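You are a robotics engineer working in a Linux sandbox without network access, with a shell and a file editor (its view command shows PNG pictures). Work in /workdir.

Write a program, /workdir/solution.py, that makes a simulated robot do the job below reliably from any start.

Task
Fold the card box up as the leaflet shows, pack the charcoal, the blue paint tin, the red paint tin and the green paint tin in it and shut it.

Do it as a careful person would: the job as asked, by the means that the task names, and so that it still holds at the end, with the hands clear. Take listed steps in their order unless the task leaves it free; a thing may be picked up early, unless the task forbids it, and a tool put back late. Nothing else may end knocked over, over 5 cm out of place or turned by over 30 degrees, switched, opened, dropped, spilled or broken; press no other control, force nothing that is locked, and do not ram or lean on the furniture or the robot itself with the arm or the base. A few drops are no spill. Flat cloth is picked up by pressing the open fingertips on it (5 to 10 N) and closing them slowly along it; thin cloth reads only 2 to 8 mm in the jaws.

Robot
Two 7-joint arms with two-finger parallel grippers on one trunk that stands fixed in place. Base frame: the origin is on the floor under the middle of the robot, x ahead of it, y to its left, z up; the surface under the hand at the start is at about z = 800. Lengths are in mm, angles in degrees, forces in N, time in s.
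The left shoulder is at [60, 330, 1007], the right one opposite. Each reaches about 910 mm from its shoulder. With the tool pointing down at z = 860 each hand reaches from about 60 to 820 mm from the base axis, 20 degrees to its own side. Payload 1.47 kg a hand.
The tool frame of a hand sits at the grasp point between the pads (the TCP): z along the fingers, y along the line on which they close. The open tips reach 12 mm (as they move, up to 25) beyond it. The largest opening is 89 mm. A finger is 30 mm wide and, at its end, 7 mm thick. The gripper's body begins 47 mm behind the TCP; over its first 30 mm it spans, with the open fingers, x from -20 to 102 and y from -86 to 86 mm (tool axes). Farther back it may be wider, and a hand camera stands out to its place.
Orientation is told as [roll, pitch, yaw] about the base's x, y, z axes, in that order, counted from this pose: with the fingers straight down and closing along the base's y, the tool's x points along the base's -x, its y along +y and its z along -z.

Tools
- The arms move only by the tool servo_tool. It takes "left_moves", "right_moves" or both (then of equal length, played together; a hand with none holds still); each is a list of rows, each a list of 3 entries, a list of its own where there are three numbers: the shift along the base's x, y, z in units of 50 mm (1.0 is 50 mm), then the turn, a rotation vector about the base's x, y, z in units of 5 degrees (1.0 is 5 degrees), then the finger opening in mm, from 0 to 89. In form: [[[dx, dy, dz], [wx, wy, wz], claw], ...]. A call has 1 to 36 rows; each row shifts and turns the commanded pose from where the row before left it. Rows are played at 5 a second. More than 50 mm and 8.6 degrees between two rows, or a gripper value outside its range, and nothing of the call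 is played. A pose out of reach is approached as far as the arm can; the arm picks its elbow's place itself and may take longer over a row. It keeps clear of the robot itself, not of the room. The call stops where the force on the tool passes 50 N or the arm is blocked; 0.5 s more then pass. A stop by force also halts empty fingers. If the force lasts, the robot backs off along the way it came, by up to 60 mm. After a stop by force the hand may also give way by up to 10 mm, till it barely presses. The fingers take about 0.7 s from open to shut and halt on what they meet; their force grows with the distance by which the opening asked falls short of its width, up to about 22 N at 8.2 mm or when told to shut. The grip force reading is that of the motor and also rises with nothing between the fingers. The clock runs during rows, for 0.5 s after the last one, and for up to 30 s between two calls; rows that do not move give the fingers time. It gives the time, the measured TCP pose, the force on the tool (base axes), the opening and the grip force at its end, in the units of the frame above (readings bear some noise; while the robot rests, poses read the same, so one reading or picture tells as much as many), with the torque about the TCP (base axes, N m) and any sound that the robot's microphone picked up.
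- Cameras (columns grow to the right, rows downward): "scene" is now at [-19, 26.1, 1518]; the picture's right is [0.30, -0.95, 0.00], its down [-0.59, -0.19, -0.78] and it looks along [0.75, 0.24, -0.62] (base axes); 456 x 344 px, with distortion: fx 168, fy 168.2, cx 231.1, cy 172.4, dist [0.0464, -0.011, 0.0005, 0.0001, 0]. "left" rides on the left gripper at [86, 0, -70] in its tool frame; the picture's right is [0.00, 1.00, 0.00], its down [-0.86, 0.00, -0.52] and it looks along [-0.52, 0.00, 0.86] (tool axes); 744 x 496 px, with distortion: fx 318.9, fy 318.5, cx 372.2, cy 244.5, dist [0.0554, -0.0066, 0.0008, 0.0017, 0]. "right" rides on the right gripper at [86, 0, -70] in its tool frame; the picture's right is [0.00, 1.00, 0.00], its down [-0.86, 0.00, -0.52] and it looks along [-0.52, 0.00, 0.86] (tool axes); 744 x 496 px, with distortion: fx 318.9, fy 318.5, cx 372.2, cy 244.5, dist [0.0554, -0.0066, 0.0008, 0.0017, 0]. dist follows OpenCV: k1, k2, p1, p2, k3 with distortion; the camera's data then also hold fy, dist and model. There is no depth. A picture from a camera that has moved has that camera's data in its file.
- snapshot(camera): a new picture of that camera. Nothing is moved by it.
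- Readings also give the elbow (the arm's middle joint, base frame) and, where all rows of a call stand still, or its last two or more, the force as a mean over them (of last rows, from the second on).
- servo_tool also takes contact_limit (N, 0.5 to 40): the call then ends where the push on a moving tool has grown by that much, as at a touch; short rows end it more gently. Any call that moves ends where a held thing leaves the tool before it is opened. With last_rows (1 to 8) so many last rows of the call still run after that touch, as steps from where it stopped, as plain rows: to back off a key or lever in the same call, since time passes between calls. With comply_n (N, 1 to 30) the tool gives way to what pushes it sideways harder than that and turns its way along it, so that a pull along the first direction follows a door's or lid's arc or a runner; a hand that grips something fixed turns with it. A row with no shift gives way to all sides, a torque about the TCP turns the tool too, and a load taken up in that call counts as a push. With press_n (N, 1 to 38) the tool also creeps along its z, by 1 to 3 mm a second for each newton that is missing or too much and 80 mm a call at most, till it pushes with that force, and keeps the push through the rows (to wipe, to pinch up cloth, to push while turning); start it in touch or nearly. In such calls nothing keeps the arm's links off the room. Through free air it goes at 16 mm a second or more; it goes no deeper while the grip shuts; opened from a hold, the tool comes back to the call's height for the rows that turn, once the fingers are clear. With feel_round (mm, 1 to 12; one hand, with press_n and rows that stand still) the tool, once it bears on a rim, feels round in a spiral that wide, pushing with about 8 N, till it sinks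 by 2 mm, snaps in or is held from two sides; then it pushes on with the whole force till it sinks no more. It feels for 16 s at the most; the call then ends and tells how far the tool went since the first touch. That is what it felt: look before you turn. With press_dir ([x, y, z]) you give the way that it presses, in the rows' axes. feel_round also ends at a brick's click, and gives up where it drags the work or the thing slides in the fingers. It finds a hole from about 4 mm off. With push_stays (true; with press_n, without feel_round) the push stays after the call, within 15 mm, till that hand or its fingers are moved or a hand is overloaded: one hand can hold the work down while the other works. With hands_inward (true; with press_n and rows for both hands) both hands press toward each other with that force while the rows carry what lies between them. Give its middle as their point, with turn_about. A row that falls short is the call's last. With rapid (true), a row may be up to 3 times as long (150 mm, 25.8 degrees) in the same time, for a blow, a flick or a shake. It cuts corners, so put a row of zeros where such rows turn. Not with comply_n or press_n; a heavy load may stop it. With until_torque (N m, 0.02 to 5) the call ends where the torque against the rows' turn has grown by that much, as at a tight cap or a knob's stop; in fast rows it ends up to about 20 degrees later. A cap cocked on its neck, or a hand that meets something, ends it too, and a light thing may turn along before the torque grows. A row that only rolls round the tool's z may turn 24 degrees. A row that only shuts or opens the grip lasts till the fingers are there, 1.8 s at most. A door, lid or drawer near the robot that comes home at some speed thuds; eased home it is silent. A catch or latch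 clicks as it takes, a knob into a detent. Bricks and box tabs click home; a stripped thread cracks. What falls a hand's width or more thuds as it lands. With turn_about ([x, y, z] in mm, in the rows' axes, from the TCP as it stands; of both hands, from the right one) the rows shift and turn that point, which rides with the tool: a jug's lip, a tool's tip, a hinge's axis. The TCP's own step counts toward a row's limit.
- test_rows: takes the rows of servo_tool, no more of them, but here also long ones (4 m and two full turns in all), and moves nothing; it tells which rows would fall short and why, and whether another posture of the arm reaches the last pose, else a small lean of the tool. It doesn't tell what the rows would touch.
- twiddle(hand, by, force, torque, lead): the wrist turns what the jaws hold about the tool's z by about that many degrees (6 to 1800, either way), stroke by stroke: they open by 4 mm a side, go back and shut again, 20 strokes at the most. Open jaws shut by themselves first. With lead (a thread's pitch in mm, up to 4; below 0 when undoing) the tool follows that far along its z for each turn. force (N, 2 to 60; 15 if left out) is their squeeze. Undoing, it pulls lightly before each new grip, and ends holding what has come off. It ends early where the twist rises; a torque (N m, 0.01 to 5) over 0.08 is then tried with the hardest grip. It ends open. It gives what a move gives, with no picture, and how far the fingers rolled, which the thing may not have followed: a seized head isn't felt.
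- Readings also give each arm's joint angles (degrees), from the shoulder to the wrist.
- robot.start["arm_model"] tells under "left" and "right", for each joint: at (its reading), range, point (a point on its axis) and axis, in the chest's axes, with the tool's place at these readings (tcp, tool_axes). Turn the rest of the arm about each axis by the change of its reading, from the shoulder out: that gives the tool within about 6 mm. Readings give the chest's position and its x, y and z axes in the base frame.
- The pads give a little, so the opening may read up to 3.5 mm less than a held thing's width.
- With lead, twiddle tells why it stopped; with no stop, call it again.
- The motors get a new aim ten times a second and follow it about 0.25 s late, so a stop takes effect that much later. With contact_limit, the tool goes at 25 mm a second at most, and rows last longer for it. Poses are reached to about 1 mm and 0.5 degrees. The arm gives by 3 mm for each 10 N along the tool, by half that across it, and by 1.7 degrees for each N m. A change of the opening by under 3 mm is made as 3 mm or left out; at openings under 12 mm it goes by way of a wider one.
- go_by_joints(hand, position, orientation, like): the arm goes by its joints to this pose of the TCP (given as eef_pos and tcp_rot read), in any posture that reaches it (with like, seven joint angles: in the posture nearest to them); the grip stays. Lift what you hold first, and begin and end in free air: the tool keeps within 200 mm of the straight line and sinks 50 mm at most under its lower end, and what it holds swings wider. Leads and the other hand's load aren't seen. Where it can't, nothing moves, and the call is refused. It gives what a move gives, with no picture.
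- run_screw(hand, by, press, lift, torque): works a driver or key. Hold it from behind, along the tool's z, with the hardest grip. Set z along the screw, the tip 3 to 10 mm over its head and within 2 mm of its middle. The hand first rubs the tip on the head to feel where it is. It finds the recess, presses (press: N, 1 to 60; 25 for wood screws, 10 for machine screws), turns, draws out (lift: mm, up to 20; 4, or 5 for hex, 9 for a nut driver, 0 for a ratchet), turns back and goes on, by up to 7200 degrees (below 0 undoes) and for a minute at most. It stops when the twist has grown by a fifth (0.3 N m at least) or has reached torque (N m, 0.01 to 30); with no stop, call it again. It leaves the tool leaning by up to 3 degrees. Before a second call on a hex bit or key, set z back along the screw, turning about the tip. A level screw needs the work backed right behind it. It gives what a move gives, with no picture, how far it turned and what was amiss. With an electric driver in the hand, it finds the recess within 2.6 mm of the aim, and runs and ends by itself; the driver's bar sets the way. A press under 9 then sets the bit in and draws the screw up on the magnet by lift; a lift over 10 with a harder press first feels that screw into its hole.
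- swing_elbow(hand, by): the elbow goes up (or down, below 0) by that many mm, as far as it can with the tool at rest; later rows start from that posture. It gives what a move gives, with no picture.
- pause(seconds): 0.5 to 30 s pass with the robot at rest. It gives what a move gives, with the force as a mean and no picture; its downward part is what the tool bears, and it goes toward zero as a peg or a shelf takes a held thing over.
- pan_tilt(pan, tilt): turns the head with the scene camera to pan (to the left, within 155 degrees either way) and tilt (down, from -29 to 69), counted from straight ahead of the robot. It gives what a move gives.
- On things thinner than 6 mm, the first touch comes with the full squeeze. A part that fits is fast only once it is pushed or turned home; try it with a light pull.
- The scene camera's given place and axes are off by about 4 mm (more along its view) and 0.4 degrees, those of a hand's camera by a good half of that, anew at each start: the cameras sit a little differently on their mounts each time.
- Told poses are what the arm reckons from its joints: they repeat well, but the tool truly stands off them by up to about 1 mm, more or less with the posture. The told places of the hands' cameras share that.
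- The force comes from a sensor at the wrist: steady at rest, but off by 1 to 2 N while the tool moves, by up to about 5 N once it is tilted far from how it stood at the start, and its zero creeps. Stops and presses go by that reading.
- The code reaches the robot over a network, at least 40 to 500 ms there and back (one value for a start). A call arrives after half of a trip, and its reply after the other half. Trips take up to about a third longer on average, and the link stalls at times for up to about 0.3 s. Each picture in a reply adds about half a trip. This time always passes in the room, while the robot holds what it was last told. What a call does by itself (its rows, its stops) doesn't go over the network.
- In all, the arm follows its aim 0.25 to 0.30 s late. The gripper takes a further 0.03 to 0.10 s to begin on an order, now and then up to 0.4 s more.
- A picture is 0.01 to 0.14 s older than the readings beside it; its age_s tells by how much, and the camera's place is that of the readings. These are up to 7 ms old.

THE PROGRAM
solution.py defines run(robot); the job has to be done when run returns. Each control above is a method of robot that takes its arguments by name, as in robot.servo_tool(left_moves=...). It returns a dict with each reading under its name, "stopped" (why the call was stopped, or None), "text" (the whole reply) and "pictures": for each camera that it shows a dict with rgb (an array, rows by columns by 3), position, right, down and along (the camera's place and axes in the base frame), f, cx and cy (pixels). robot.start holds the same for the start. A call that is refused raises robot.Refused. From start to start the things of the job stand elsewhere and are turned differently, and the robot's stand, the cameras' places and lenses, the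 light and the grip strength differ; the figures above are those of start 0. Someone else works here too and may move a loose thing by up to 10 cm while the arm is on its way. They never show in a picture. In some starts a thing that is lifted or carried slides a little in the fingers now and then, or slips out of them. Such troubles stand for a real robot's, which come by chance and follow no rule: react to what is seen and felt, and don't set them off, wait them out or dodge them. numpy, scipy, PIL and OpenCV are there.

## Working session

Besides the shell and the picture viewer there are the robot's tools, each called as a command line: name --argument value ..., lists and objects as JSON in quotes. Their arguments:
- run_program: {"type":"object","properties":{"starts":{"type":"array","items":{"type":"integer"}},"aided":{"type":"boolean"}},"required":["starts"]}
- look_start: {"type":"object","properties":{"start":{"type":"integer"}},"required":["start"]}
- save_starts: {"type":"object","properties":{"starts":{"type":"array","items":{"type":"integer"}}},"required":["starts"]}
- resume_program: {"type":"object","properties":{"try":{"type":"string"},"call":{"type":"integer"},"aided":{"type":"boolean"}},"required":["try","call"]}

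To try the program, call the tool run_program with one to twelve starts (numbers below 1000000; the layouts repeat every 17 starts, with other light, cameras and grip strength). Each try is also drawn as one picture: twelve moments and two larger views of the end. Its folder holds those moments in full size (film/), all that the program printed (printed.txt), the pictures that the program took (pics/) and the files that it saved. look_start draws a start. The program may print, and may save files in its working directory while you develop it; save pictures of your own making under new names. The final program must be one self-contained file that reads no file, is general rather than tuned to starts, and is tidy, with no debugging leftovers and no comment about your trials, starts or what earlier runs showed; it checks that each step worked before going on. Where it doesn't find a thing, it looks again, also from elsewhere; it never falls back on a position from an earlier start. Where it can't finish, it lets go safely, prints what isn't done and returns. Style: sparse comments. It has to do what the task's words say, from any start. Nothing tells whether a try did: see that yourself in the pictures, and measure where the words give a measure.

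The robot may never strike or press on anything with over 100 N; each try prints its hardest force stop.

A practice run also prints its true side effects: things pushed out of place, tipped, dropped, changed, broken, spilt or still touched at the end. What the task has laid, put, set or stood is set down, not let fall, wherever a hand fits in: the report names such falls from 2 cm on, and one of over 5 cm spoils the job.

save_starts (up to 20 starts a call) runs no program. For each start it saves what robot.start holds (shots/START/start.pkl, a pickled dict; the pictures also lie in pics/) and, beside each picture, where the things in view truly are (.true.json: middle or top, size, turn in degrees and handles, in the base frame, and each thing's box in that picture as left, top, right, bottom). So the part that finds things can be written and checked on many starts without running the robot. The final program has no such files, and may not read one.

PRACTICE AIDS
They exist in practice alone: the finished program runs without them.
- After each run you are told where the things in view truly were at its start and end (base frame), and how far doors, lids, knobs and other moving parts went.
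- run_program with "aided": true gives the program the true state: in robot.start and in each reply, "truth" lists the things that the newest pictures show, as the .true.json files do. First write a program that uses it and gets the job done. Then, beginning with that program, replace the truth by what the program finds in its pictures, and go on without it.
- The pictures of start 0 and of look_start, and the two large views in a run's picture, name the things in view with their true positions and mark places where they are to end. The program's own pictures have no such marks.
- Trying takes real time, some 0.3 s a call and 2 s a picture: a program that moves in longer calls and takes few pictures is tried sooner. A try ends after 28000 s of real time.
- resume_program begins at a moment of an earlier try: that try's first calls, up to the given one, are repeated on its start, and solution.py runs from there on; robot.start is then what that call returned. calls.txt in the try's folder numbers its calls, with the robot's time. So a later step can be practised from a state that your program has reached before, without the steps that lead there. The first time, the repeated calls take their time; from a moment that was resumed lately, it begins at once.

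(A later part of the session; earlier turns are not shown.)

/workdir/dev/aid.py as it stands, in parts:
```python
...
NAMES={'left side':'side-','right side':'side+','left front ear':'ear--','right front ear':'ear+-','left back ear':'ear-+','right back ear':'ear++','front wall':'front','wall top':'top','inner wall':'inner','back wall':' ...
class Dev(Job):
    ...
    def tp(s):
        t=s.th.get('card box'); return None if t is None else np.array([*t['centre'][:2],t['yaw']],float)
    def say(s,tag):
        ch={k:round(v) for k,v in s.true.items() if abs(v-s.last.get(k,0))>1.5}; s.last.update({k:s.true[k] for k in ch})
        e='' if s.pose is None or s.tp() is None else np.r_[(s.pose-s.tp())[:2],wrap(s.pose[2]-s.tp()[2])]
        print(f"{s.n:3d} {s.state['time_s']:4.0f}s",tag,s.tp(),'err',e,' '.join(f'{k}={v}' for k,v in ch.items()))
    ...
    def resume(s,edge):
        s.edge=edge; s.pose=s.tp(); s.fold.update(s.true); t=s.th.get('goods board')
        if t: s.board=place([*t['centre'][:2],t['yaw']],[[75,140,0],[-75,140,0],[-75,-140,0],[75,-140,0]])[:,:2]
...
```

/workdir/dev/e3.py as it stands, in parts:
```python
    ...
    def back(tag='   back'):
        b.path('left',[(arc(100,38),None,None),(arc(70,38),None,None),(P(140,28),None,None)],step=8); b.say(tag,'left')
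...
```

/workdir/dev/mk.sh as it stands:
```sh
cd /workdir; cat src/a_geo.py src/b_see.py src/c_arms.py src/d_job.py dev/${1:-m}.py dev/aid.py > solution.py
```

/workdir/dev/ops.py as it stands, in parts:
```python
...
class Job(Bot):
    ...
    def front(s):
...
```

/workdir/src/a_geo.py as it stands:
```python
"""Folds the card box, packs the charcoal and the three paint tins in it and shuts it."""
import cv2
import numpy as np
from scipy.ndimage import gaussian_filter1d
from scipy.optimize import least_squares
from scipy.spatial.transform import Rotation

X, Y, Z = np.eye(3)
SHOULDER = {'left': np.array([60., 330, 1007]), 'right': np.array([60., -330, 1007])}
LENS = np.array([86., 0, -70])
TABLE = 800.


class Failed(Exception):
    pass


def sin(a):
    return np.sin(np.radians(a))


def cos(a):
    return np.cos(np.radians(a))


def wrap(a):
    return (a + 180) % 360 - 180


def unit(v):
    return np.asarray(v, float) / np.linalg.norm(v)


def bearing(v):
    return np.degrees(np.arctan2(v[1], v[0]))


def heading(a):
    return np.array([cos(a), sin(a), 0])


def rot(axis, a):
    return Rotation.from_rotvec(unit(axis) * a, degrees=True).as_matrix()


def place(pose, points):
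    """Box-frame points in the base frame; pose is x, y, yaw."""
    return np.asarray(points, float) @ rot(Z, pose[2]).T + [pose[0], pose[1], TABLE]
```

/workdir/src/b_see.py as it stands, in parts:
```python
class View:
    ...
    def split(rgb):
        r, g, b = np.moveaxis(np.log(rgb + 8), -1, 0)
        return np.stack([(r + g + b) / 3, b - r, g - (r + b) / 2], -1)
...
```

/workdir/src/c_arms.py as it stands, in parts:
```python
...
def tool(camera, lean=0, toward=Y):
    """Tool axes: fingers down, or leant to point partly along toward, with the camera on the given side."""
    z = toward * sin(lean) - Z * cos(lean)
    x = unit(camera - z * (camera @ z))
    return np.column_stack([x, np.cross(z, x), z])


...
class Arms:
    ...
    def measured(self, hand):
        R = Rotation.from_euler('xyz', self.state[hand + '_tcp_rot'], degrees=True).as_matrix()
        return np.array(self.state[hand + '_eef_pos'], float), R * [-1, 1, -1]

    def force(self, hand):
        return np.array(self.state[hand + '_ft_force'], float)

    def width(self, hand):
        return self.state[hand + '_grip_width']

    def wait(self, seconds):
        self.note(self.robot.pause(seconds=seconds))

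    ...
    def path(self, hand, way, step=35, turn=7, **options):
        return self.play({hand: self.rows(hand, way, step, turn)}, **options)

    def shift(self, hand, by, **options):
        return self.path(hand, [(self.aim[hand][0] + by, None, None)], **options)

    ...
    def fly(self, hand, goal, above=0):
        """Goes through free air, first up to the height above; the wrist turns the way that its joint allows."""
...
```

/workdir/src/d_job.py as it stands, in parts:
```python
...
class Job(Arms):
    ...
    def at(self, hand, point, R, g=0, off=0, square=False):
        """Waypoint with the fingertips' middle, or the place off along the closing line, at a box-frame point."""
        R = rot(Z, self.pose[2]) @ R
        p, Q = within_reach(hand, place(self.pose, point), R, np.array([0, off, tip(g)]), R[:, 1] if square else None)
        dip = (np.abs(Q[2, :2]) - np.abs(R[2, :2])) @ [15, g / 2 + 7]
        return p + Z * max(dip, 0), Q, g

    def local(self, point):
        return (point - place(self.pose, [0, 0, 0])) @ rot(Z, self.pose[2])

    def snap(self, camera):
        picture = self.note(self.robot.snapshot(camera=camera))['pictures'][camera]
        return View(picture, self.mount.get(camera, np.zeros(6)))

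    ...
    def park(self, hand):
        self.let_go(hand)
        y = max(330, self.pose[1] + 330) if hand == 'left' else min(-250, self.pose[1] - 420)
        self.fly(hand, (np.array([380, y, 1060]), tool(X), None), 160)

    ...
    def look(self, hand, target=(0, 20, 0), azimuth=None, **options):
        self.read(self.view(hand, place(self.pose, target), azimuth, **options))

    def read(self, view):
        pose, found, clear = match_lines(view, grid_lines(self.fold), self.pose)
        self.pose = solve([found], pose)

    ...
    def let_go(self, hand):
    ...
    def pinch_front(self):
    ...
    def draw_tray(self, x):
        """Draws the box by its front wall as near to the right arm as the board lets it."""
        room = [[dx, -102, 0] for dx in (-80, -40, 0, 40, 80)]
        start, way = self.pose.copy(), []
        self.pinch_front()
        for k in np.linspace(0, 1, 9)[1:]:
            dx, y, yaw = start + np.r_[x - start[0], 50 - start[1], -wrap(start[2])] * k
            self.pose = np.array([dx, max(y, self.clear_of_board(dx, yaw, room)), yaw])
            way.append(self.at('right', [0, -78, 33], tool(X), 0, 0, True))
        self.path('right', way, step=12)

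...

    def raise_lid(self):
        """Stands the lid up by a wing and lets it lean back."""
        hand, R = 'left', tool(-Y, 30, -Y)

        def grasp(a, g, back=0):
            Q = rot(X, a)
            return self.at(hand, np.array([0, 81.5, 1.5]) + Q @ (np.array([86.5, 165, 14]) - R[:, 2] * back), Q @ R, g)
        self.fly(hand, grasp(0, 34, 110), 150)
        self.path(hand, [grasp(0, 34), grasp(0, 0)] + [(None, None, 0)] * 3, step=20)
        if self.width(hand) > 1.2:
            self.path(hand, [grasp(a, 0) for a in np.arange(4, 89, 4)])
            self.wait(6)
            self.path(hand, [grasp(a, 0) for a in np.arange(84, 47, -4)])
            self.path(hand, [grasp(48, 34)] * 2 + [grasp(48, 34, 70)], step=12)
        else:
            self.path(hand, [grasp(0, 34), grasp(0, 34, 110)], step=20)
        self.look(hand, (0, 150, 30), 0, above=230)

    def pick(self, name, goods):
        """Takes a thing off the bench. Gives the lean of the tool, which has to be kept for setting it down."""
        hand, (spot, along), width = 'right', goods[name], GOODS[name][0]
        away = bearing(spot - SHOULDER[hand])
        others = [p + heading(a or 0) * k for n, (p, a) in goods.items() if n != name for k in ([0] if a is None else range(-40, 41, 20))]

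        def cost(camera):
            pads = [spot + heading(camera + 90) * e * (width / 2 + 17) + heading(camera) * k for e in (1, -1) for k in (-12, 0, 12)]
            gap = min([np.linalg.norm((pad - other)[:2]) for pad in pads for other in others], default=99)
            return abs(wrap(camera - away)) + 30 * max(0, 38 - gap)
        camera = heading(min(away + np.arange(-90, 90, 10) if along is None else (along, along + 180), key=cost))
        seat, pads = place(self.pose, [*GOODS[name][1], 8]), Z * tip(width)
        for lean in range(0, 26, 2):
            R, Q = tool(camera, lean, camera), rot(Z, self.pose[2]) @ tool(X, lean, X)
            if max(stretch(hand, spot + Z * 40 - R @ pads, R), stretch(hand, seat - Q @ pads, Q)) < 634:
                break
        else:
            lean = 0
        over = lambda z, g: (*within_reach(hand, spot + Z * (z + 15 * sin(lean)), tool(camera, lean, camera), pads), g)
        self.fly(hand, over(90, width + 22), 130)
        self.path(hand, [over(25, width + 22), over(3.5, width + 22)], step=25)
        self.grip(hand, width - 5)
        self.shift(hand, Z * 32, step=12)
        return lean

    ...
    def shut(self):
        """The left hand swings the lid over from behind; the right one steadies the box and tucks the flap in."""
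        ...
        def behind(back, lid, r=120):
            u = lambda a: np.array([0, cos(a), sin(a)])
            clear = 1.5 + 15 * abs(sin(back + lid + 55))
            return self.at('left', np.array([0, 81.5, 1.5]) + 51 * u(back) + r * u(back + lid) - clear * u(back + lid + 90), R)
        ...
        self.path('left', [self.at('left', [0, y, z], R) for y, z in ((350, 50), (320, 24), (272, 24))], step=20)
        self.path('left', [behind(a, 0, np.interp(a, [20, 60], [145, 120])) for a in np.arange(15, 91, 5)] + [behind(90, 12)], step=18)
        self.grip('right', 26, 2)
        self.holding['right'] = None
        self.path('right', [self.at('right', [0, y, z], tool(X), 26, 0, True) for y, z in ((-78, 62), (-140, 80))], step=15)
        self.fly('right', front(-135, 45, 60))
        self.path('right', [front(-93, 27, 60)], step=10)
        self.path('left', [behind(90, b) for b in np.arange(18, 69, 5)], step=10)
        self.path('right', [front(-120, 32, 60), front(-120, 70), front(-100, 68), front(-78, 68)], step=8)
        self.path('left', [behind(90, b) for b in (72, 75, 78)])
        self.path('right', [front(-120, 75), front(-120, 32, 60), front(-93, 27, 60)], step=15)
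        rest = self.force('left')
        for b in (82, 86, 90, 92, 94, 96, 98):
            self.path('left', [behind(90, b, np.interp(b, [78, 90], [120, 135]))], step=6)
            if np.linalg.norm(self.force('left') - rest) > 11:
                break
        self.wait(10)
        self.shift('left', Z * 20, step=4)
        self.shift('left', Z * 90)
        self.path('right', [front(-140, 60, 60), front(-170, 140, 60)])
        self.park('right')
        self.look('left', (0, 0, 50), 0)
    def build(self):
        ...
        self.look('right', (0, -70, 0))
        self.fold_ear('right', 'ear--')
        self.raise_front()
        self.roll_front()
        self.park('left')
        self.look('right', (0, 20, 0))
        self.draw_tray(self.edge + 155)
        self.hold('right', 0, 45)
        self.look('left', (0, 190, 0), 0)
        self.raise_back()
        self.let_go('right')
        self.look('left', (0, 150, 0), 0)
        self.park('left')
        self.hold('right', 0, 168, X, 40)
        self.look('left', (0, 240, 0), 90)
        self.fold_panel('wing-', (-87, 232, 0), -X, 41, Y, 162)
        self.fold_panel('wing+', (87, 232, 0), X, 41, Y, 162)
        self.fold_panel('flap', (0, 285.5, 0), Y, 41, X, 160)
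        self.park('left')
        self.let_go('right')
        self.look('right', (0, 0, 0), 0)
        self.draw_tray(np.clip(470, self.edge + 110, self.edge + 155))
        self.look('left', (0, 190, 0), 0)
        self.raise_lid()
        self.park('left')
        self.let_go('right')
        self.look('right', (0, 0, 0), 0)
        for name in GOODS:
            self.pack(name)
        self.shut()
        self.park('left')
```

run_program --starts '[16]' --aided true

```text
start 16: the program ran to its end; ended at 805 s after 360 calls; force stops 1, the hardest at 61 N; side effects: paint parcel front is still touched; paint parcel lid is still touched; picture: runs/053_start16/film.png
truly, at the start (base frame, mm): card box middle [609.0, 304.0, 801.0], turned -41.0 degrees; charcoal middle [487.0, -5.0, 819.0], turned -106.0 degrees; card box inside top [610.0, 305.0, 803.0], turned -41.0 degrees; blue paint tin middle [688.0, -36.0, 819.0], turned -119.0 degrees; red paint tin middle [607.0, -82.0, 819.0], turned -104.0 degrees; green paint tin middle [570.0, 4.0, 819.0], turned -89.0 degrees; card box left front ear middle [450.0, 300.0, 801.0], turned to -0.0 degrees (shut 90.0, open 0.0); card box inner wall middle [501.0, 180.0, 801.0], turned to -0.0 degrees (shut 90.0, open 0.0); card box wall top middle [519.0, 201.0, 801.0], turned to -0.0 degrees (shut 90.0, open 0.0); card box left side middle [520.0, 381.0, 801.0], turned to 0.0 degrees (shut 90.0, open 0.0); card box front wall middle [538.0, 223.0, 801.0], turned to -0.0 degrees (shut 90.0, open 0.0); goods board middle [582.0, -37.0, 804.0], turned -109.0 degrees; card box left back ear middle [590.0, 461.0, 801.0], turned to 0.0 degrees (shut 90.0, open 0.0); card box right front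 ear middle [627.0, 146.0, 801.0], turned to -0.0 degrees (shut 90.0, open 0.0); card box back wall middle [679.0, 385.0, 801.0], turned to -0.0 degrees (shut 90.0, open 0.0); card box right side middle [697.0, 227.0, 801.0], turned to 0.0 degrees (shut 90.0, open 0.0)
truly, at the end (base frame, mm): card box middle [541.0, 166.0, 801.0], turned -2.0 degrees; charcoal middle [542.0, 208.0, 813.0], turned 176.0 degrees; card box inside top [541.0, 168.0, 803.0], turned -2.0 degrees; blue paint tin middle [592.0, 141.0, 813.0], turned -146.0 degrees; red paint tin middle [540.0, 144.0, 813.0], turned -134.0 degrees; green paint tin middle [488.0, 146.0, 813.0], turned -124.0 degrees; card box front wall middle [538.0, 85.0, 827.0], turned to 89.6 degrees (shut 90.0, open 0.0); card box wall top middle [538.0, 88.0, 853.0], turned to 79.6 degrees (shut 90.0, open 0.0); card box inner wall middle [538.0, 92.0, 829.0], turned to 99.4 degrees (shut 90.0, open 0.0); card box lid flap middle [541.0, 170.0, 960.0], turned to 97.7 degrees (shut 90.0, open 0.0); card box lid middle [543.0, 229.0, 911.0], turned to 60.5 degrees (shut 90.0, open 0.0); card box right front ear middle [601.0, 86.0, 828.0], turned to 89.9 degrees (shut 90.0, open 0.0); goods board middle [582.0, -37.0, 804.0], turned -109.0 degrees; card box left lid wing middle [459.0, 214.0, 903.0], turned to 99.3 degrees (shut 90.0, open 0.0); card box right lid wing middle [631.0, 207.0, 903.0], turned to 86.5 degrees (shut 90.0, open 0.0); card box left side middle [450.0, 170.0, 827.0], turned to 91.5 degrees (shut 90.0, open 0.0)
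truly, parts that move: card box left front ear turns from 90 (shut) to 0 (open) degrees: -0 at the start, -65.9 to 148.1 on the way, 89.6 at the end; card box inner wall turns from 90 (shut) to 0 (open) degrees: -0 at the start, -0 to 109.8 on the way, 99.4 at the end; card box wall top turns from 90 (shut) to 0 (open) degrees: -0 at the start, -0 to 80.6 on the way, 79.6 at the end; card box left side turns from 90 (shut) to 0 (open) degrees: 0 at the start, 0 to 156.9 on the way, 91.5 at the end; card box front wall turns from 90 (shut) to 0 (open) degrees: -0 at the start, -0.1 to 90.5 on the way, 89.6 at the end; card box left back ear turns from 90 (shut) to 0 (open) degrees: 0 at the start, -65.8 to 145 on the way, 86 at the end; card box right front ear turns from 90 (shut) to 0 (open) degrees: -0 at the start, -37.6 to 146.5 on the way, 89.9 at the end; card box back wall turns from 90 (shut) to 0 (open) degrees: -0 at the start, -0 to 82.6 on the way, 7 at the end
 1. 0.] flap=15
210  503s raise_back  [579. 179.   0.] err [0. 0. 0.] back=3 flap=51
228  536s crack left -> 0.2 [576. 177.   0.] err [0. 0. 0.] wing-=25
238  559s fold_panel wing- [576. 177.   0.] err [0. 0. 0.] wing-=97
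246  578s crack left -> -0.4 [576. 177.   0.] err [0. 0. 0.] wing+=28
256  602s fold_panel wing+ [576. 178.   0.] err [0. 0. 0.] wing+=95
267  629s fold_panel flap [576. 178.   0.] err [0. 0. 0.] flap=95
275  644s draw_tray  [531. 180.   0.] err [-1.  -1.4  0. ] back=5
   !! 280 left hand out of reach, approached as far as the arm can: row 18 (row 18: the arm would meet the other arm; short by 5.0 mm and 2.0 degrees)
   !! 282 left hand out of reach, approached as far as the arm can: row 1 (row 1: the arm would meet the other arm; short by 23.0 mm and 6.0 degrees)
286  676s raise_lid  [531. 179.   0.] err [0. 0. 0.] lid=8 wing+=90 flap=150
304  708s pack charcoal [531. 179.   0.] err [0. 0. 0.] back=7 lid=-2 flap=97
319  732s pack blue [531. 179.   0.] err [0. 0. 0.] 
334  753s pack red [531. 179.   0.] err [0. 0. 0.] 
349  776s pack green [531. 179.   0.] err [0. 0. 0.] 
   STOPPED: stopped in row 14 (left hand): the force on the tool passed its limit at 61 N (the readings are from
Traceback (most recent call last):
  File "solution.py", line 891, in run
    try: main(s)
         ~~~~^^^
  File "solution.py", line 839, in main
    s.build(); s.snap('scene'); print({n:(s.local(s.th[n]['centre']).round().tolist(),s.th[n]['tilt']) for n in s.th if 'tin' in n or n=='charcoal'})
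    ~~~~~~~^^
  File "solution.py", line 834, in build
    self.shut()
    ~~~~~~~~~^^
  File "solution.py", line 886, in g
    r=f(s,*a,**k); s.say(name+' '+' '.join(str(x) for x in a[:2] if isinstance(x,(str,int)))+(f' -> {r:.1f}' if isinstance(r,float) else '')); return r
  File "solution.py", line 762, in shut
    self.path('left', [behind(90, b) for b in np.arange(18, 69, 5)], step=10)
    ~~~~~~~~~^^^^^^^^^^^^^^^^^^^^^^^^^^^^^^^^^^^^^^^^^^^^^^^^^^^^^^^^^^^^^^^^
  File "solution.py", line 325, in path
    return self.play({hand: self.rows(hand, way, step, turn)}, **options)
           ~~~~~~~~~^^^^^^^^^^^^^^^^^^^^^^^^^^^^^^^^^^^^^^^^^^^^^^^^^^^^^
  File "solution.py", line 321, in play
    raise Blocked(stop)
<run_path>.Blocked: stopped in row 14 (left hand): the force on the tool passed its limit at 61 N (the readings are from after the stop); the commanded pose is now the measured one
360  805s end [541. 166.  -2.] err [-10.  13.   2.] lid=60 wing-=99 wing+=86
```

```bash
cd /workdir && head -32 runs/053_start16/printed.txt; cat > dev/sheet.py <<'E'
import sys,glob,cv2,numpy as np
run=glob.glob(f'runs/{sys.argv[1]}*')[0]; fs=sorted(glob.glob(run+'/pics/*.png'))[3:]
idx=eval(sys.argv[2]); sc=float(sys.argv[3]) if len(sys.argv)>3 else 0.6
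ims=[]
for i in idx:
    im=cv2.resize(cv2.imread(fs[i]),(int(744*sc),int(496*sc)),interpolation=cv2.INTER_AREA); cv2.putText(im,f'{i%len(fs)} '+fs[i].split('/')[-1][:-4],(5,15),0,.5,(0,255,255),1); ims.append(im)
n=int(1500//(744*sc))
while len(ims)%n: ims.append(ims[0]*0)
cv2.imwrite('dev/s.png',np.vstack([np.hstack(ims[k:k+n]) for k in range(0,len(ims),n)]))
E
python3 dev/sheet.py 053 "range(-18,-6)" 0.5
```

```text
 16   37s survey  [609. 304. -41.] err [-1.  -0.3 -0. ] 
420.0
 28   66s slide  [599. 293.   0.] err [0. 0. 0.] 
 35   78s slide  [590. 286.   0.] err [0. 0. 0.] 
 50  111s crack left -> -3.1 [595. 288.  -1.] err [-3.  0.  1.] side-=27
 60  134s fold_panel side- [596. 288.  -1.] err [0. 0. 0.] ear--=-36 side-=93 ear-+=-36
 71  154s slide  [539. 295.  -4.] err [0. 0. 0.] 
 85  187s crack left -> -3.0 [540. 298.  -4.] err [1. 0. 0.] side+=30
 95  211s fold_panel side+ [540. 298.  -4.] err [0. 0. 0.] ear+-=-17 side+=75 ear++=-17
102  235s fold_ear left ear-+ [540. 298.  -4.] err [0. 0. 0.] side-=90 ear-+=86
109  259s fold_ear left ear++ [541. 298.  -4.] err [0. 0. 0.] side+=87 ear++=88
125  304s fold_ear left ear+- [536. 296.  -3.] err [0. 0. 0.] ear+-=87
147  356s fold_ear right ear-- [535. 292.  -3.] err [0. 0. 0.] ear--=88
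156  378s crack right -> -3.4 [535. 293.  -3.] err [ 0. -1.  0.] inner=17 top=10
163  396s raise_front  [535. 294.  -3.] err [0. 0. 0.] inner=20 top=13 front=41
   !! 174 heard: click, click
176  423s roll_front  [535. 294.  -3.] err [0. 0. 0.] ear--=90 inner=99 top=80 front=90 ear+-=90 side+=90
184  439s draw_tray  [576. 179.   0.] err [-1.  -0.4  0. ] 
201  474s crack left -> -1.1 [579. 179.   0.] err [0. 1. 0.] flap=15
210  503s raise_back  [579. 179.   0.] err [0. 0. 0.] back=3 flap=51
228  536s crack left -> 0.2 [576. 177.   0.] err [0. 0. 0.] wing-=25
238  559s fold_panel wing- [576. 177.   0.] err [0. 0. 0.] wing-=97
246  578s crack left -> -0.4 [576. 177.   0.] err [0. 0. 0.] wing+=28
256  602s fold_panel wing+ [576. 178.   0.] err [0. 0. 0.] wing+=95
267  629s fold_panel flap [576. 178.   0.] err [0. 0. 0.] flap=95
275  644s draw_tray  [531. 180.   0.] err [-1.  -1.4  0. ] back=5
   !! 280 left hand out of reach, approached as far as the arm can: row 18 (row 18: the arm would meet the other arm; short by 5.0 mm and 2.0 degrees)
   !! 282 left hand out of reach, approached as far as the arm can: row 1 (row 1: the arm would meet the other arm; short by 23.0 mm and 6.0 degrees)
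286  676s raise_lid  [531. 179.   0.] err [0. 0. 0.] lid=8 wing+=90 flap=150
304  708s pack charcoal [531. 179.   0.] err [0. 0. 0.] back=7 lid=-2 flap=97
319  732s pack blue [531. 179.   0.] err [0. 0. 0.] 
334  753s pack red [531. 179.   0.] err [0. 0. 0.] 
```

View /workdir/runs/053_start16/film.png

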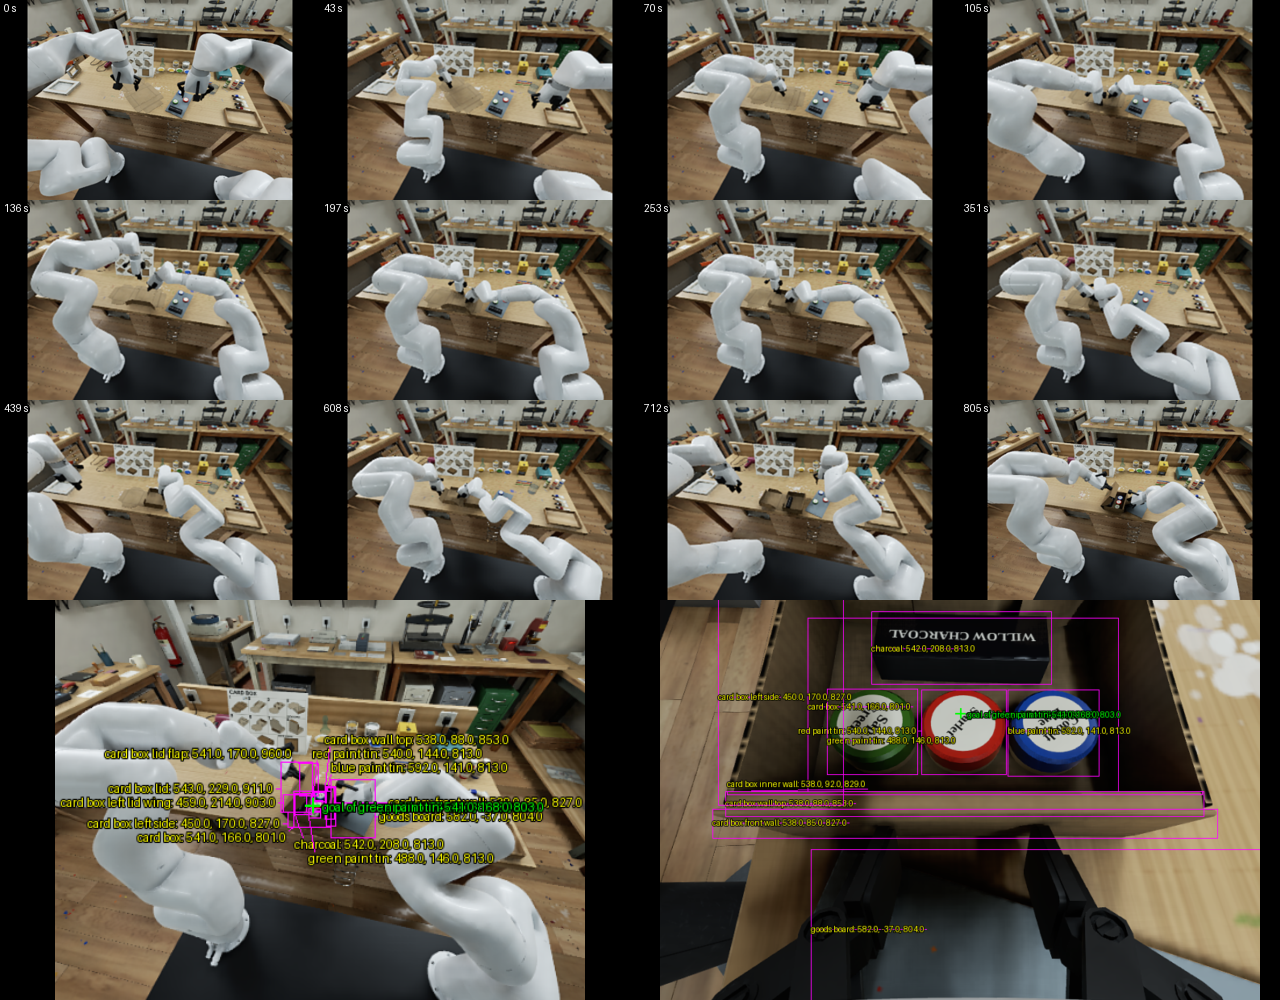

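View /workdir/dev/s.png

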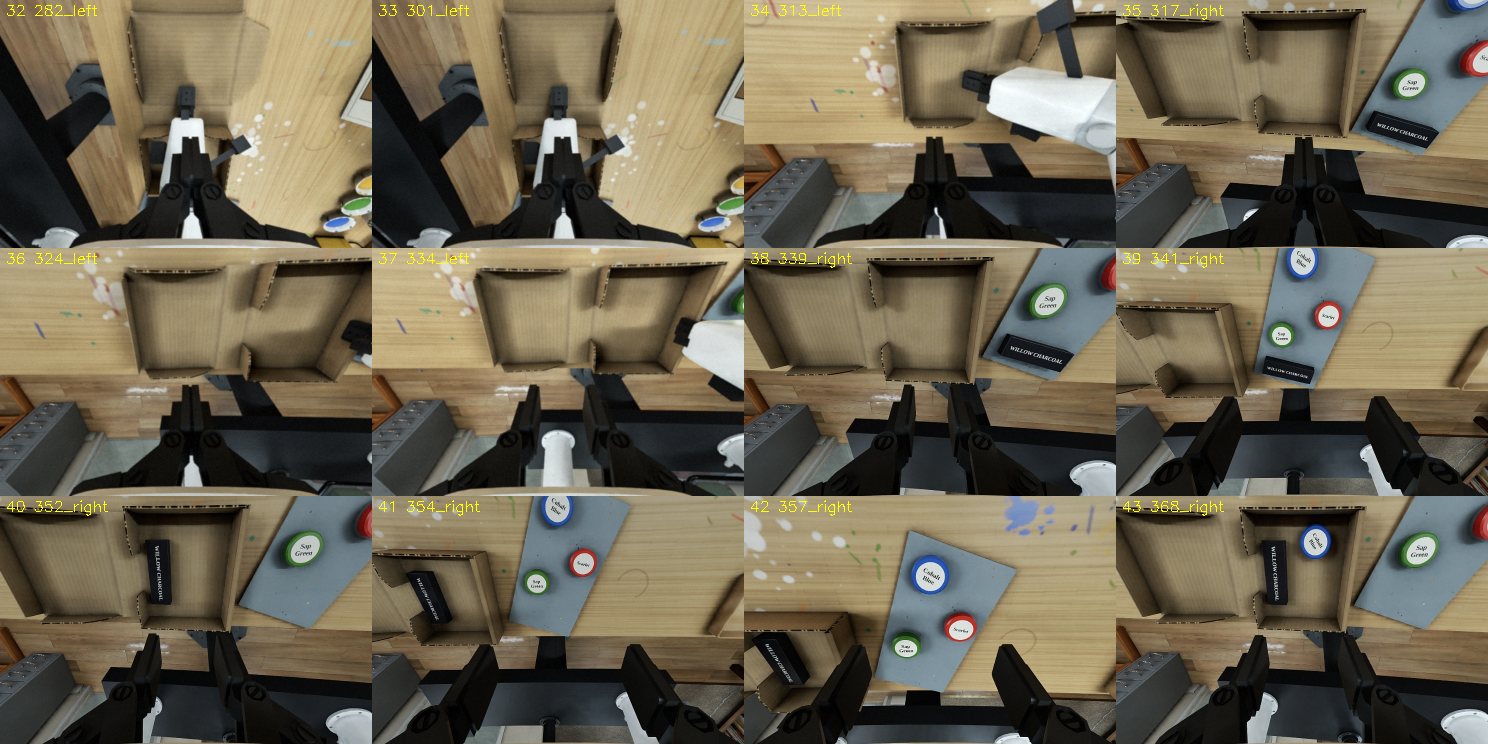

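```bash
cd /workdir
python3 - <<'E'
p='src/d_job.py'; s=open(p).read()
old=s[s.index("    def raise_lid"):s.index("    def pick(")]
new='''    def raise_lid(self):
        """Stands the lid up by a wing while the right hand holds a side wall, and lets it lean back."""
        hand, R, Q = 'left', tool(-Y, 40, -Y), tool(Y, 45, Y)

        def grasp(a, g, back=0):
            turn = rot(X, a)
            return self.at(hand, np.array([0, 81.5, 1.5]) + turn @ (np.array([-86, 142, 16]) - R[:, 2] * back), turn @ R, g)
        self.let_go('right')
        self.look('right', (0, 30, 0), 0)
        self.fly('right', self.at('right', [91.5, -40, 110], Q, 30), 150)
        self.path('right', [self.at('right', [91.5, -10, z], Q, g) for z, g in ((70, 30), (33, 30), (33, 0), (33, 0), (33, 0))], step=20)
        self.holding['right'] = 'side'
        self.fly(hand, grasp(0, 34, 130), 150)
        self.path(hand, [grasp(0, 34), grasp(0, 0)] + [(None, None, 0)] * 3, step=20)
        a = 0
        if self.width(hand) > 1.2:
            self.path(hand, [grasp(a, 0) for a in np.arange(4, 89, 4)])
            self.wait(7)
            self.snap('scene'); self.say('up')
            a = 40
            self.path(hand, [grasp(a, 0) for a in np.arange(82, 39, -6)])
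        self.path(hand, [grasp(a, 34)] * 2 + [grasp(a, 34, 110)], step=15)
        self.park(hand)
        self.let_go('right')
        self.look('right', (0, 60, 0), 0)

'''
s=s.replace(old,new)
old=s[s.index("        self.pinch_front()\n        self.fly('left', self.at('left', [0, 380"):s.index("        self.path('right', [front(-120, 32, 60), front(-120, 70)")]
new='''        self.fly('right', front(-140, 90, 60), 150)
        self.path('right', [front(-110, 32, 60), front(-92, 27, 60)], step=12)
        self.fly('left', self.at('left', [0, 380, 170], R), 230)
        self.path('left', [self.at('left', [0, y, z], R) for y, z in ((350, 50), (320, 24), (262, 24))], step=20)
        self.snap('scene'); self.say('under')
        self.path('left', [behind(a, 0, np.interp(a, [20, 60], [140, 125])) for a in np.arange(20, 86, 5)], step=18)
        self.snap('scene'); self.say('85')
        self.path('left', [behind(90, 0, 55), behind(90, 20, 55)], step=12)
        self.snap('scene'); self.say('low')
        self.wait(4)
        for b in np.arange(28, 69, 10):
            self.path('left', [behind(90, c, np.interp(c, [20, 50, 78], [55, 70, 110])) for c in (b - 5, b)], contact_limit=12)
            self.snap('scene'); self.say(f'b{b} {self.force("left")}')
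'''
s=s.replace(old,new)
s=s.replace("""[behind(90, b) for b in (72, 75, 78)])""","""[behind(90, b, 104) for b in (72, 75, 78)])
        self.snap('scene'); self.say(f'78 {self.force("left")} {self.force("right")}')""")
s=s.replace("np.interp(b, [78, 90], [120, 135])","np.interp(b, [78, 90], [104, 135])")
s=s.replace("""        self.look('left', (0, 190, 0), 0)
        self.raise_lid()
        self.park('left')
        self.let_go('right')
        self.look('right', (0, 0, 0), 0)
""","""        self.raise_lid()
""")
open(p,'w').write(s)
E
cat > dev/t1.py <<'E'
TRACE='raise_lid shut'.split()
def main(s):
    s.snap('scene'); s.resume(420); s.say('start'); s.holding['right']='front'
    s.raise_lid(); s.snap('scene'); s.say('rest'); s.shut(); s.snap('scene'); s.say('end')
E
sh dev/mk.sh t1
```

```text
(no output)
```

resume_program --try "053_start16" --call 275 --aided true

```text
start 16: the program ran to its end; ended at 769 s after 59 calls; force stops 0; side effects: none; picture: runs/054_start16/film.png
truly, at the start (base frame, mm): card box middle [609.0, 304.0, 801.0], turned -41.0 degrees; charcoal middle [487.0, -5.0, 819.0], turned -106.0 degrees; card box inside top [610.0, 305.0, 803.0], turned -41.0 degrees; blue paint tin middle [688.0, -36.0, 819.0], turned -119.0 degrees; red paint tin middle [607.0, -82.0, 819.0], turned -104.0 degrees; green paint tin middle [570.0, 4.0, 819.0], turned -89.0 degrees; card box left front ear middle [450.0, 300.0, 801.0], turned to -0.0 degrees (shut 90.0, open 0.0); card box inner wall middle [501.0, 180.0, 801.0], turned to -0.0 degrees (shut 90.0, open 0.0); card box wall top middle [519.0, 201.0, 801.0], turned to -0.0 degrees (shut 90.0, open 0.0); card box left side middle [520.0, 381.0, 801.0],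 turned to 0.0 degrees (shut 90.0, open 0.0); card box front wall middle [538.0, 223.0, 801.0], turned to -0.0 degrees (shut 90.0, open 0.0); goods board middle [582.0, -37.0, 804.0], turned -109.0 degrees; card box left back ear middle [590.0, 461.0, 801.0], turned to 0.0 degrees (shut 90.0, open 0.0); card box right front ear middle [627.0, 146.0, 801.0], turned to -0.0 degrees (shut 90.0, open 0.0); card box back wall middle [679.0, 385.0, 801.0], turned to -0.0 degrees (shut 90.0, open 0.0); card box right side middle [697.0, 227.0, 801.0], turned to 0.0 degrees (shut 90.0, open 0.0)
truly, at the end (base frame, mm): card box middle [530.0, 181.0, 801.0], turned 0.0 degrees; charcoal middle [487.0, -14.0, 819.0], turned -106.0 degrees; card box inside top [530.0, 182.0, 803.0], turned 0.0 degrees; blue paint tin middle [688.0, -36.0, 819.0], turned -119.0 degrees; red paint tin middle [607.0, -82.0, 819.0], turned -104.0 degrees; green paint tin middle [570.0, 4.0, 819.0], turned -89.0 degrees; card box lid flap middle [530.0, 220.0, 976.0], turned to 95.1 degrees (shut 90.0, open 0.0); card box lid middle [530.0, 266.0, 914.0], turned to 57.4 degrees (shut 90.0, open 0.0); card box right lid wing middle [615.0, 247.0, 910.0], turned to 94.5 degrees (shut 90.0, open 0.0); card box left lid wing middle [443.0, 246.0, 910.0], turned to 89.9 degrees (shut 90.0, open 0.0); card box wall top middle [530.0, 102.0, 853.0], turned to 80.3 degrees (shut 90.0, open 0.0); card box inner wall middle [530.0, 106.0, 829.0], turned to 98.8 degrees (shut 90.0, open 0.0); card box front wall middle [530.0, 99.0, 827.0], turned to 89.5 degrees (shut 90.0, open 0.0); card box right side middle [621.0, 181.0, 827.0], turned to 90.5 degrees (shut 90.0, open 0.0); card box left side middle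 [439.0, 180.0, 827.0], turned to 89.9 degrees (shut 90.0, open 0.0); card box right front ear middle [592.0, 103.0, 827.0], turned to 89.6 degrees (shut 90.0, open 0.0)
truly, parts that move: card box left front ear turns from 90 (shut) to 0 (open) degrees: -0 at the start, -65.9 to 148.1 on the way, 89.6 at the end; card box inner wall turns from 90 (shut) to 0 (open) degrees: -0 at the start, -0 to 109.8 on the way, 98.8 at the end; card box wall top turns from 90 (shut) to 0 (open) degrees: -0 at the start, -0 to 80.6 on the way, 80.3 at the end; card box left side turns from 90 (shut) to 0 (open) degrees: 0 at the start, 0 to 156.9 on the way, 89.9 at the end; card box front wall turns from 90 (shut) to 0 (open) degrees: -0 at the start, -0.1 to 90.5 on the way, 89.5 at the end; card box left back ear turns from 90 (shut) to 0 (open) degrees: 0 at the start, -65.8 to 145 on the way, 87.3 at the end; card box right front ear turns from 90 (shut) to 0 (open) degrees: -0 at the start, -37.6 to 146.5 on the way, 89.6 at the end; card box back wall turns from 90 (shut) to 0 (open) degrees: -0 at the start, -0 to 90.5 on the way, 90.5 at the end
  1  644s start [531. 180.   0.] err [0. 0. 0.] top=81 inner=100 front=90 ear--=90 ear+-=90 side-=90 side+=90 ear++=87 ear-+=86
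 12  679s up [531. 177.   1.] err [ 0.  2. -1.] ear++=89 back=5 flap=95 wing-=89 lid=2 wing+=95
 19  694s raise_lid  [530. 180.   0.] err [0. 0. 0.] ear++=88 back=39 lid=-2
 20  694s rest [530. 180.   0.] err [0. 0. 0.] 
 26  709s under [530. 182.   0.] err [ 0. -2.  0.] 
 28  713s 85 [530. 183.   0.] err [ 0. -3.  0.] lid=5
 30  716s low [531. 181.   0.] err [-1. -1.  0.] back=90 lid=18
 33  722s b28 [-0.7  3.1  1.1] [531. 182.   0.] err [-1. -2.  0.] ear-+=90 lid=27
 35  724s b38 [-0.3  5.   1.8] [531. 181.   0.] err [-1. -1.  0.] ear++=90 lid=36
 37  725s b48 [-0.5  3.4  1.2] [531. 181.   0.] err [-1. -1.  0.] lid=47
 39  727s b58 [-0.4  2.3  1.3] [531. 181.   0.] err [-1. -1.  0.] lid=58
 41  729s b68 [-0.2  1.8  1.2] [531. 181.   0.] err [-1. -1.  0.] lid=68
 44  735s 78 [-1.4  3.5  6.6] [ 0.8 -2.5 -0.5] [531. 173.   0.] err [-1.  7.  0.] flap=130 lid=74
 58  769s shut  [530. 181.   0.] err [0. 0. 0.] ear-+=87 flap=95 lid=57
 59  769s end [530. 181.   0.] err [0. 0. 0.]
```

```bash
cd /workdir && ls runs | tail -3 && sed -n '/def shut/,/def build/p' src/d_job.py && sed -n 300,340p runs/054_start16/calls.txt | tr '\n' ';'
```

```text
052_start13
053_start16
054_start16
    def shut(self):
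        """The left hand swings the lid over from behind; the right one steadies the box and tucks the flap in."""
        R, Q = tool(-Y, 55, -Y), tool(Y, 50, Y)

        def behind(back, lid, r=120):
            u = lambda a: np.array([0, cos(a), sin(a)])
            clear = 1.5 + 15 * abs(sin(back + lid + 55))
            return self.at('left', np.array([0, 81.5, 1.5]) + 51 * u(back) + r * u(back + lid) - clear * u(back + lid + 90), R)
        front = lambda y, z, g=0: self.at('right', [0, y, z], Q, g)
        self.fly('right', front(-140, 90, 60), 150)
        self.path('right', [front(-110, 32, 60), front(-92, 27, 60)], step=12)
        self.fly('left', self.at('left', [0, 380, 170], R), 230)
        self.path('left', [self.at('left', [0, y, z], R) for y, z in ((350, 50), (320, 24), (262, 24))], step=20)
        self.snap('scene'); self.say('under')
        self.path('left', [behind(a, 0, np.interp(a, [20, 60], [140, 125])) for a in np.arange(20, 86, 5)], step=18)
        self.snap('scene'); self.say('85')
        self.path('left', [behind(90, 0, 55), behind(90, 20, 55)], step=12)
        self.snap('scene'); self.say('low')
        self.wait(4)
        for b in np.arange(28, 69, 10):
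            self.path('left', [behind(90, c, np.interp(c, [20, 50, 78], [55, 70, 110])) for c in (b - 5, b)], contact_limit=12)
            self.snap('scene'); self.say(f'b{b} {self.force("left")}')
        self.path('right', [front(-120, 32, 60), front(-120, 70), front(-100, 68), front(-78, 68)], step=8)
        self.path('left', [behind(90, b, 104) for b in (72, 75, 78)])
        self.snap('scene'); self.say(f'78 {self.force("left")} {self.force("right")}')
        self.path('right', [front(-120, 75), front(-120, 32, 60), front(-93, 27, 60)], step=15)
        rest = self.force('left')
        for b in (82, 86, 90, 92, 94, 96, 98):
            self.path('left', [behind(90, b, np.interp(b, [78, 90], [104, 135]))], step=6)
            if np.linalg.norm(self.force('left') - rest) > 11:
                break
        self.wait(10)
        self.shift('left', Z * 20, step=4)
        self.shift('left', Z * 90)
        self.path('right', [front(-140, 60, 60), front(-170, 140, 60)])
        self.park('right')
        self.look('left', (0, 0, 50), 0)

    def build(self):
300 709.1 s servo_tool;301 709.3 s snapshot;302 713.2 s servo_tool;303 713.4 s snapshot;304 715.9 s servo_tool;305 716.1 s snapshot;306 720.9 s pause;307 722.2 s servo_tool;308 722.4 s snapshot;309 723.8 s servo_tool;310 724.1 s snapshot;311 725.4 s servo_tool;312 725.6 s snapshot;313 727.2 s servo_tool;314 727.4 s snapshot;315 729.1 s servo_tool;316 729.3 s snapshot;317 733.4 s servo_tool;318 734.8 s servo_tool;319 735.0 s snapshot;320 737.6 s servo_tool;321 739.0 s servo_tool;322 741.1 s servo_tool;323 742.4 s servo_tool;324 743.4 s servo_tool;325 744.3 s servo_tool;326 745.3 s servo_tool;327 756.0 s pause;328 757.8 s servo_tool;329 759.3 s servo_tool;330 761.0 s servo_tool;331 764.8 s servo_tool;332 768.6 s servo_tool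;333 768.9 s snapshot;334 769.2 s snapshot;
```

View /workdir/runs/054_start16/film.png

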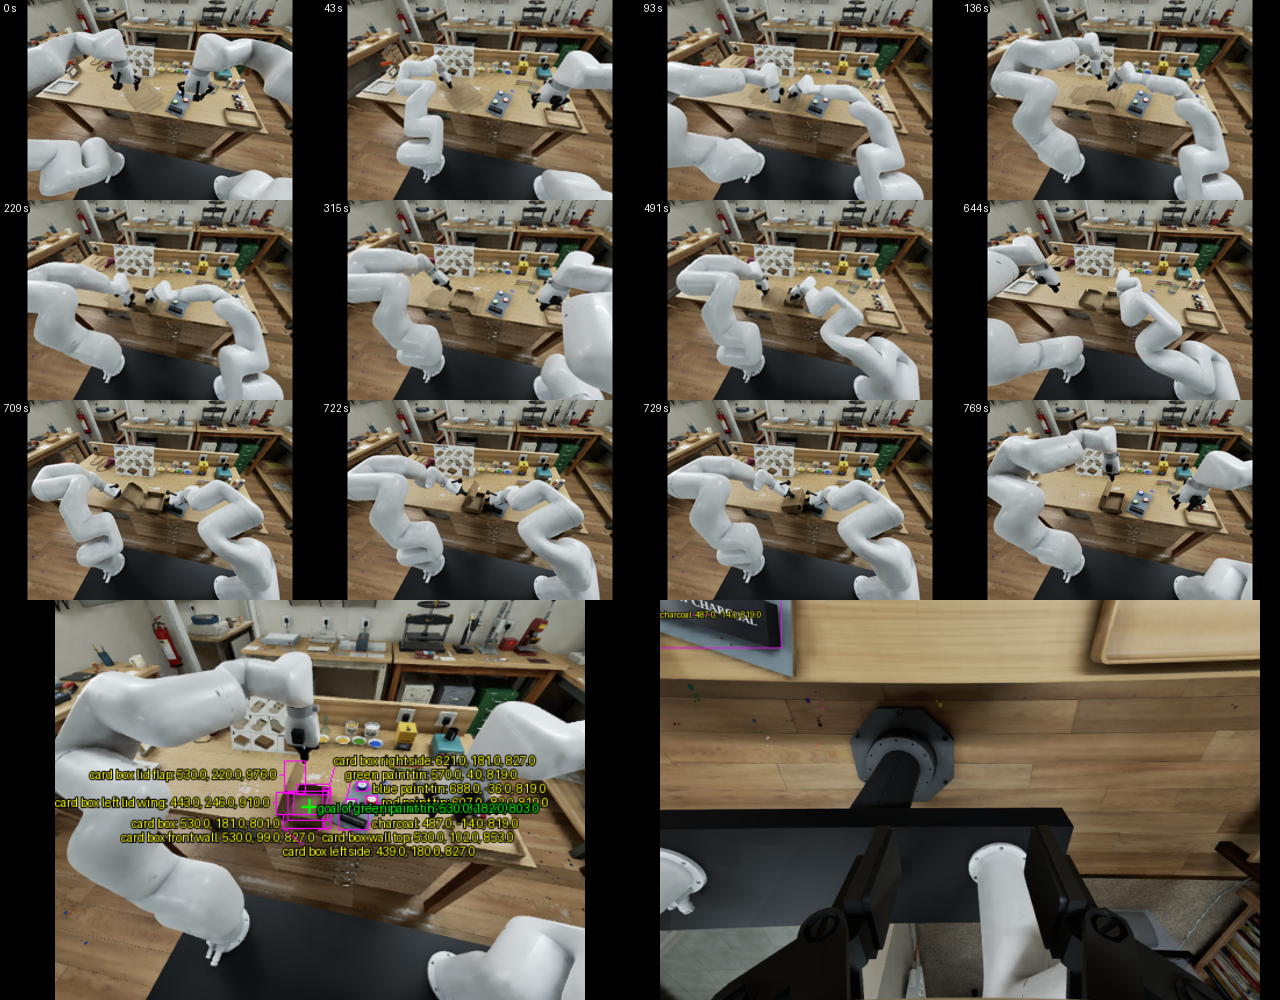

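```bash
cd /workdir && for r in 046 047 048; do echo == $r; cut -c1-170 runs/${r}_start5/printed.txt | tail -14; done
cat > dev/t1.py <<'E'
TRACE=[]
def main(s):
    s.snap('scene'); s.resume(420)
    def st(t):
        s.snap('scene'); print(t,{NAMES[n[9:]]:x['now'] for n,x in s.now.items() if n[9:] in ('lid','back wall','lid flap','left lid wing','right lid wing','inner wall')},s.tp(),s.force('left'),s.force('right'),s.local(s.measured('left')[0]+s.measured('left')[1][:,2]*23.3))
    st('pressed')
    for k in range(3):
        s.shift('left',-Z*2.5); st('more')
        if np.linalg.norm(s.force('left'))>25: break
    s.wait(10)
    for k in range(8):
        s.shift('left',Z*4); st('up')
E
sh dev/mk.sh t1
```

```text
== 046
 626.3 R r [  0.8 -82.6  68. ] F [-0.  -1.   0.3] g0  bw=89 fw=90 iw=98 llw*=88 l=70 lf=92 rfe=90 rlw*=88 rs=90 wt=80 box 489 191 801 -3 t0
 627.1 R r [  0.  -78.5  67.9] F [ 0.1 -1.2  0. ] g0  bw=89 fw=90 iw=98 llw*=88 l=70 lf=99 rfe=90 rlw*=88 rs=90 wt=80 box 489 191 801 -3 t0
 628.3 lid72 l [  0.3 -28.7  99.7] F [-1.7  1.5  0.4] g0  bw=89 fw=90 iw=98 llw*=88 ls=90 l=74 lf=99 rlw*=88 rs=90 wt=80 box 489 191 801 -3 t0
 629.1 lid75 l [  0.7 -30.9  95. ] F [-1.2  1.8  1.5] g0  bw=89 fw=90 iw=98 llw*=88 ls=90 l=76 lf=99 rlw*=88 rs=90 wt=80 box 489 191 801 -3 t0
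 630.0 lid78 l [  0.4 -32.3  90.5] F [-1.6  2.9  2.7] g0  bw=89 fw=90 iw=98 llw*=88 ls=90 l=79 lf=97 rlw*=88 rs=90 wt=80 box 489 191 801 -3 t0
 632.5 R r [  0.6 -93.1  24.9] F [ 0.4 -0.3  0.1] g60  bw=89 fw=90 iw=98 llw*=88 ls=90 l=80 lf=96 rlw*=88 rs=90 wt=81 box 488 192 801 -3 t0
 633.4 lid82 l [  0.5 -35.5  81.5] F [-1.9  0.8  0.4] g0  bw=90 fw=90 iw=98 llw*=88 ls=90 l=83 lf=95 rlw*=88 rs=90 wt=81 box 488 192 801 -3 t0
 634.2 lid86 l [ -0.2 -37.6  73.8] F [-1.3  0.3 -0.3] g0  bw=90 fw=90 iw=98 llw*=88 ls=90 l=86 lf=93 rlw*=88 rs=90 wt=81 box 488 192 801 -3 t0
 635.1 lid88 l [ -0.2 -37.9  70.6] F [-1.1  0.1  0. ] g0  bw=90 fw=90 iw=98 llw*=88 ls=90 l=88 lf=92 rlw*=88 rs=90 wt=81 box 488 192 801 -3 t0
 636.0 lid90 l [  0.1 -38.6  66.5] F [-1.   0.3 -0.1] g0  bw=90 fw=90 iw=98 llw*=88 ls=90 l=90 lf=90 rlw*=88 rs=90 wt=81 box 488 192 801 -3 t0
 636.8 lid92 l [ -0.1 -38.4  62.6] F [-1.5  0.3  0.4] g0  bw=90 fw=90 iw=98 llw*=88 ls=90 l=92 lf=88 rlw*=88 rs=90 wt=81 box 488 192 801 -3 t0
 642.7 held l [ -0.1 -38.4  62.6] F [-1.1  0.2 -0.1] g0  bw=90 fw=90 iw=98 llw*=88 ls=90 l=92 lf=88 rlw*=88 rs=90 wt=81 box 488 192 801 -3 t0
 643.8 off l [ -0.2 -38.6 122.6] F [-1.  -0.2 -0.9] g0  bw=87 fw=90 iw=98 llw*=88 ls=90 l=89 lf=90 rlw*=88 rs=90 wt=81 box 488 192 801 -3 t0
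 647.5 off l [ -0.2 -39.  122.4] F [-1.4  0.1 -1. ] g0  bw=87 fw=90 iw=98 llw*=88 ls=90 l=89 lf=90 rlw*=88 rs=90 wt=81 box 488 192 801 -3 t0
== 047
  File "solution.py", line 197, in run
    s=Job(robot); h=s.h='left'; T=55
  File "solution.py", line 84, in __init__
    s.locate()
    ~~~~~~~~^^
  File "solution.py", line 87, in locate
    s.B,_=boxframe(s)
          ~~~~~~~~^^^
  File "solution.py", line 61, in boxframe
    t=b.th['card box']; c=np.array([*t['centre'][:2],800.]); Rb=rot(Z,t['yaw']); b.c=c; b.Rb=Rb
      ~~~~^^^^^^^^^^^^
KeyError: 'card box'
== 048
 649.6 lid85 l [  0.2 -51.7  76.8] F [-1.2  0.3 -0.9] g0  lid flap=90.1 lid=88.6 left lid wing=88.2
 650.8 lid90 l [  0.7 -53.6  66. ] F [-0.8  0.3 -0.4] g0  lid flap=87.6 lid=92.3 left lid wing=88.2
 651.7 lid92 l [  0.7 -53.6  61.9] F [-1.4  0.1 -0.3] g0  lid flap=85.8 lid=94.1 left lid wing=88.2
 652.6 lid94 l [  1.  -54.6  61.5] F [-2.5  0.9  6.9] g0  lid flap=87.2 lid=93.0 left lid wing=88.2
 653.4 lid96 l [  1.  -55.   61.4] F [-4.5  1.6 15.4] g0  lid flap=87.7 lid=92.5 left lid wing=88.2
 662.3 held l [  1.1 -55.   61.4] F [-4.4  1.4 15.3] g0  lid flap=87.7 lid=92.5 left lid wing=88.2
 665.0 off l [  0.6 -54.3  82.8] F [-1.  -0.1 -0.9] g0  lid flap=86.4 lid=93.4 left lid wing=88.2
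 685.7 off l [  0.6 -54.4  82.6] F [-1.3  0.1 -0.9] g0  lid flap=86.6 lid=93.2 left lid wing=88.1
```

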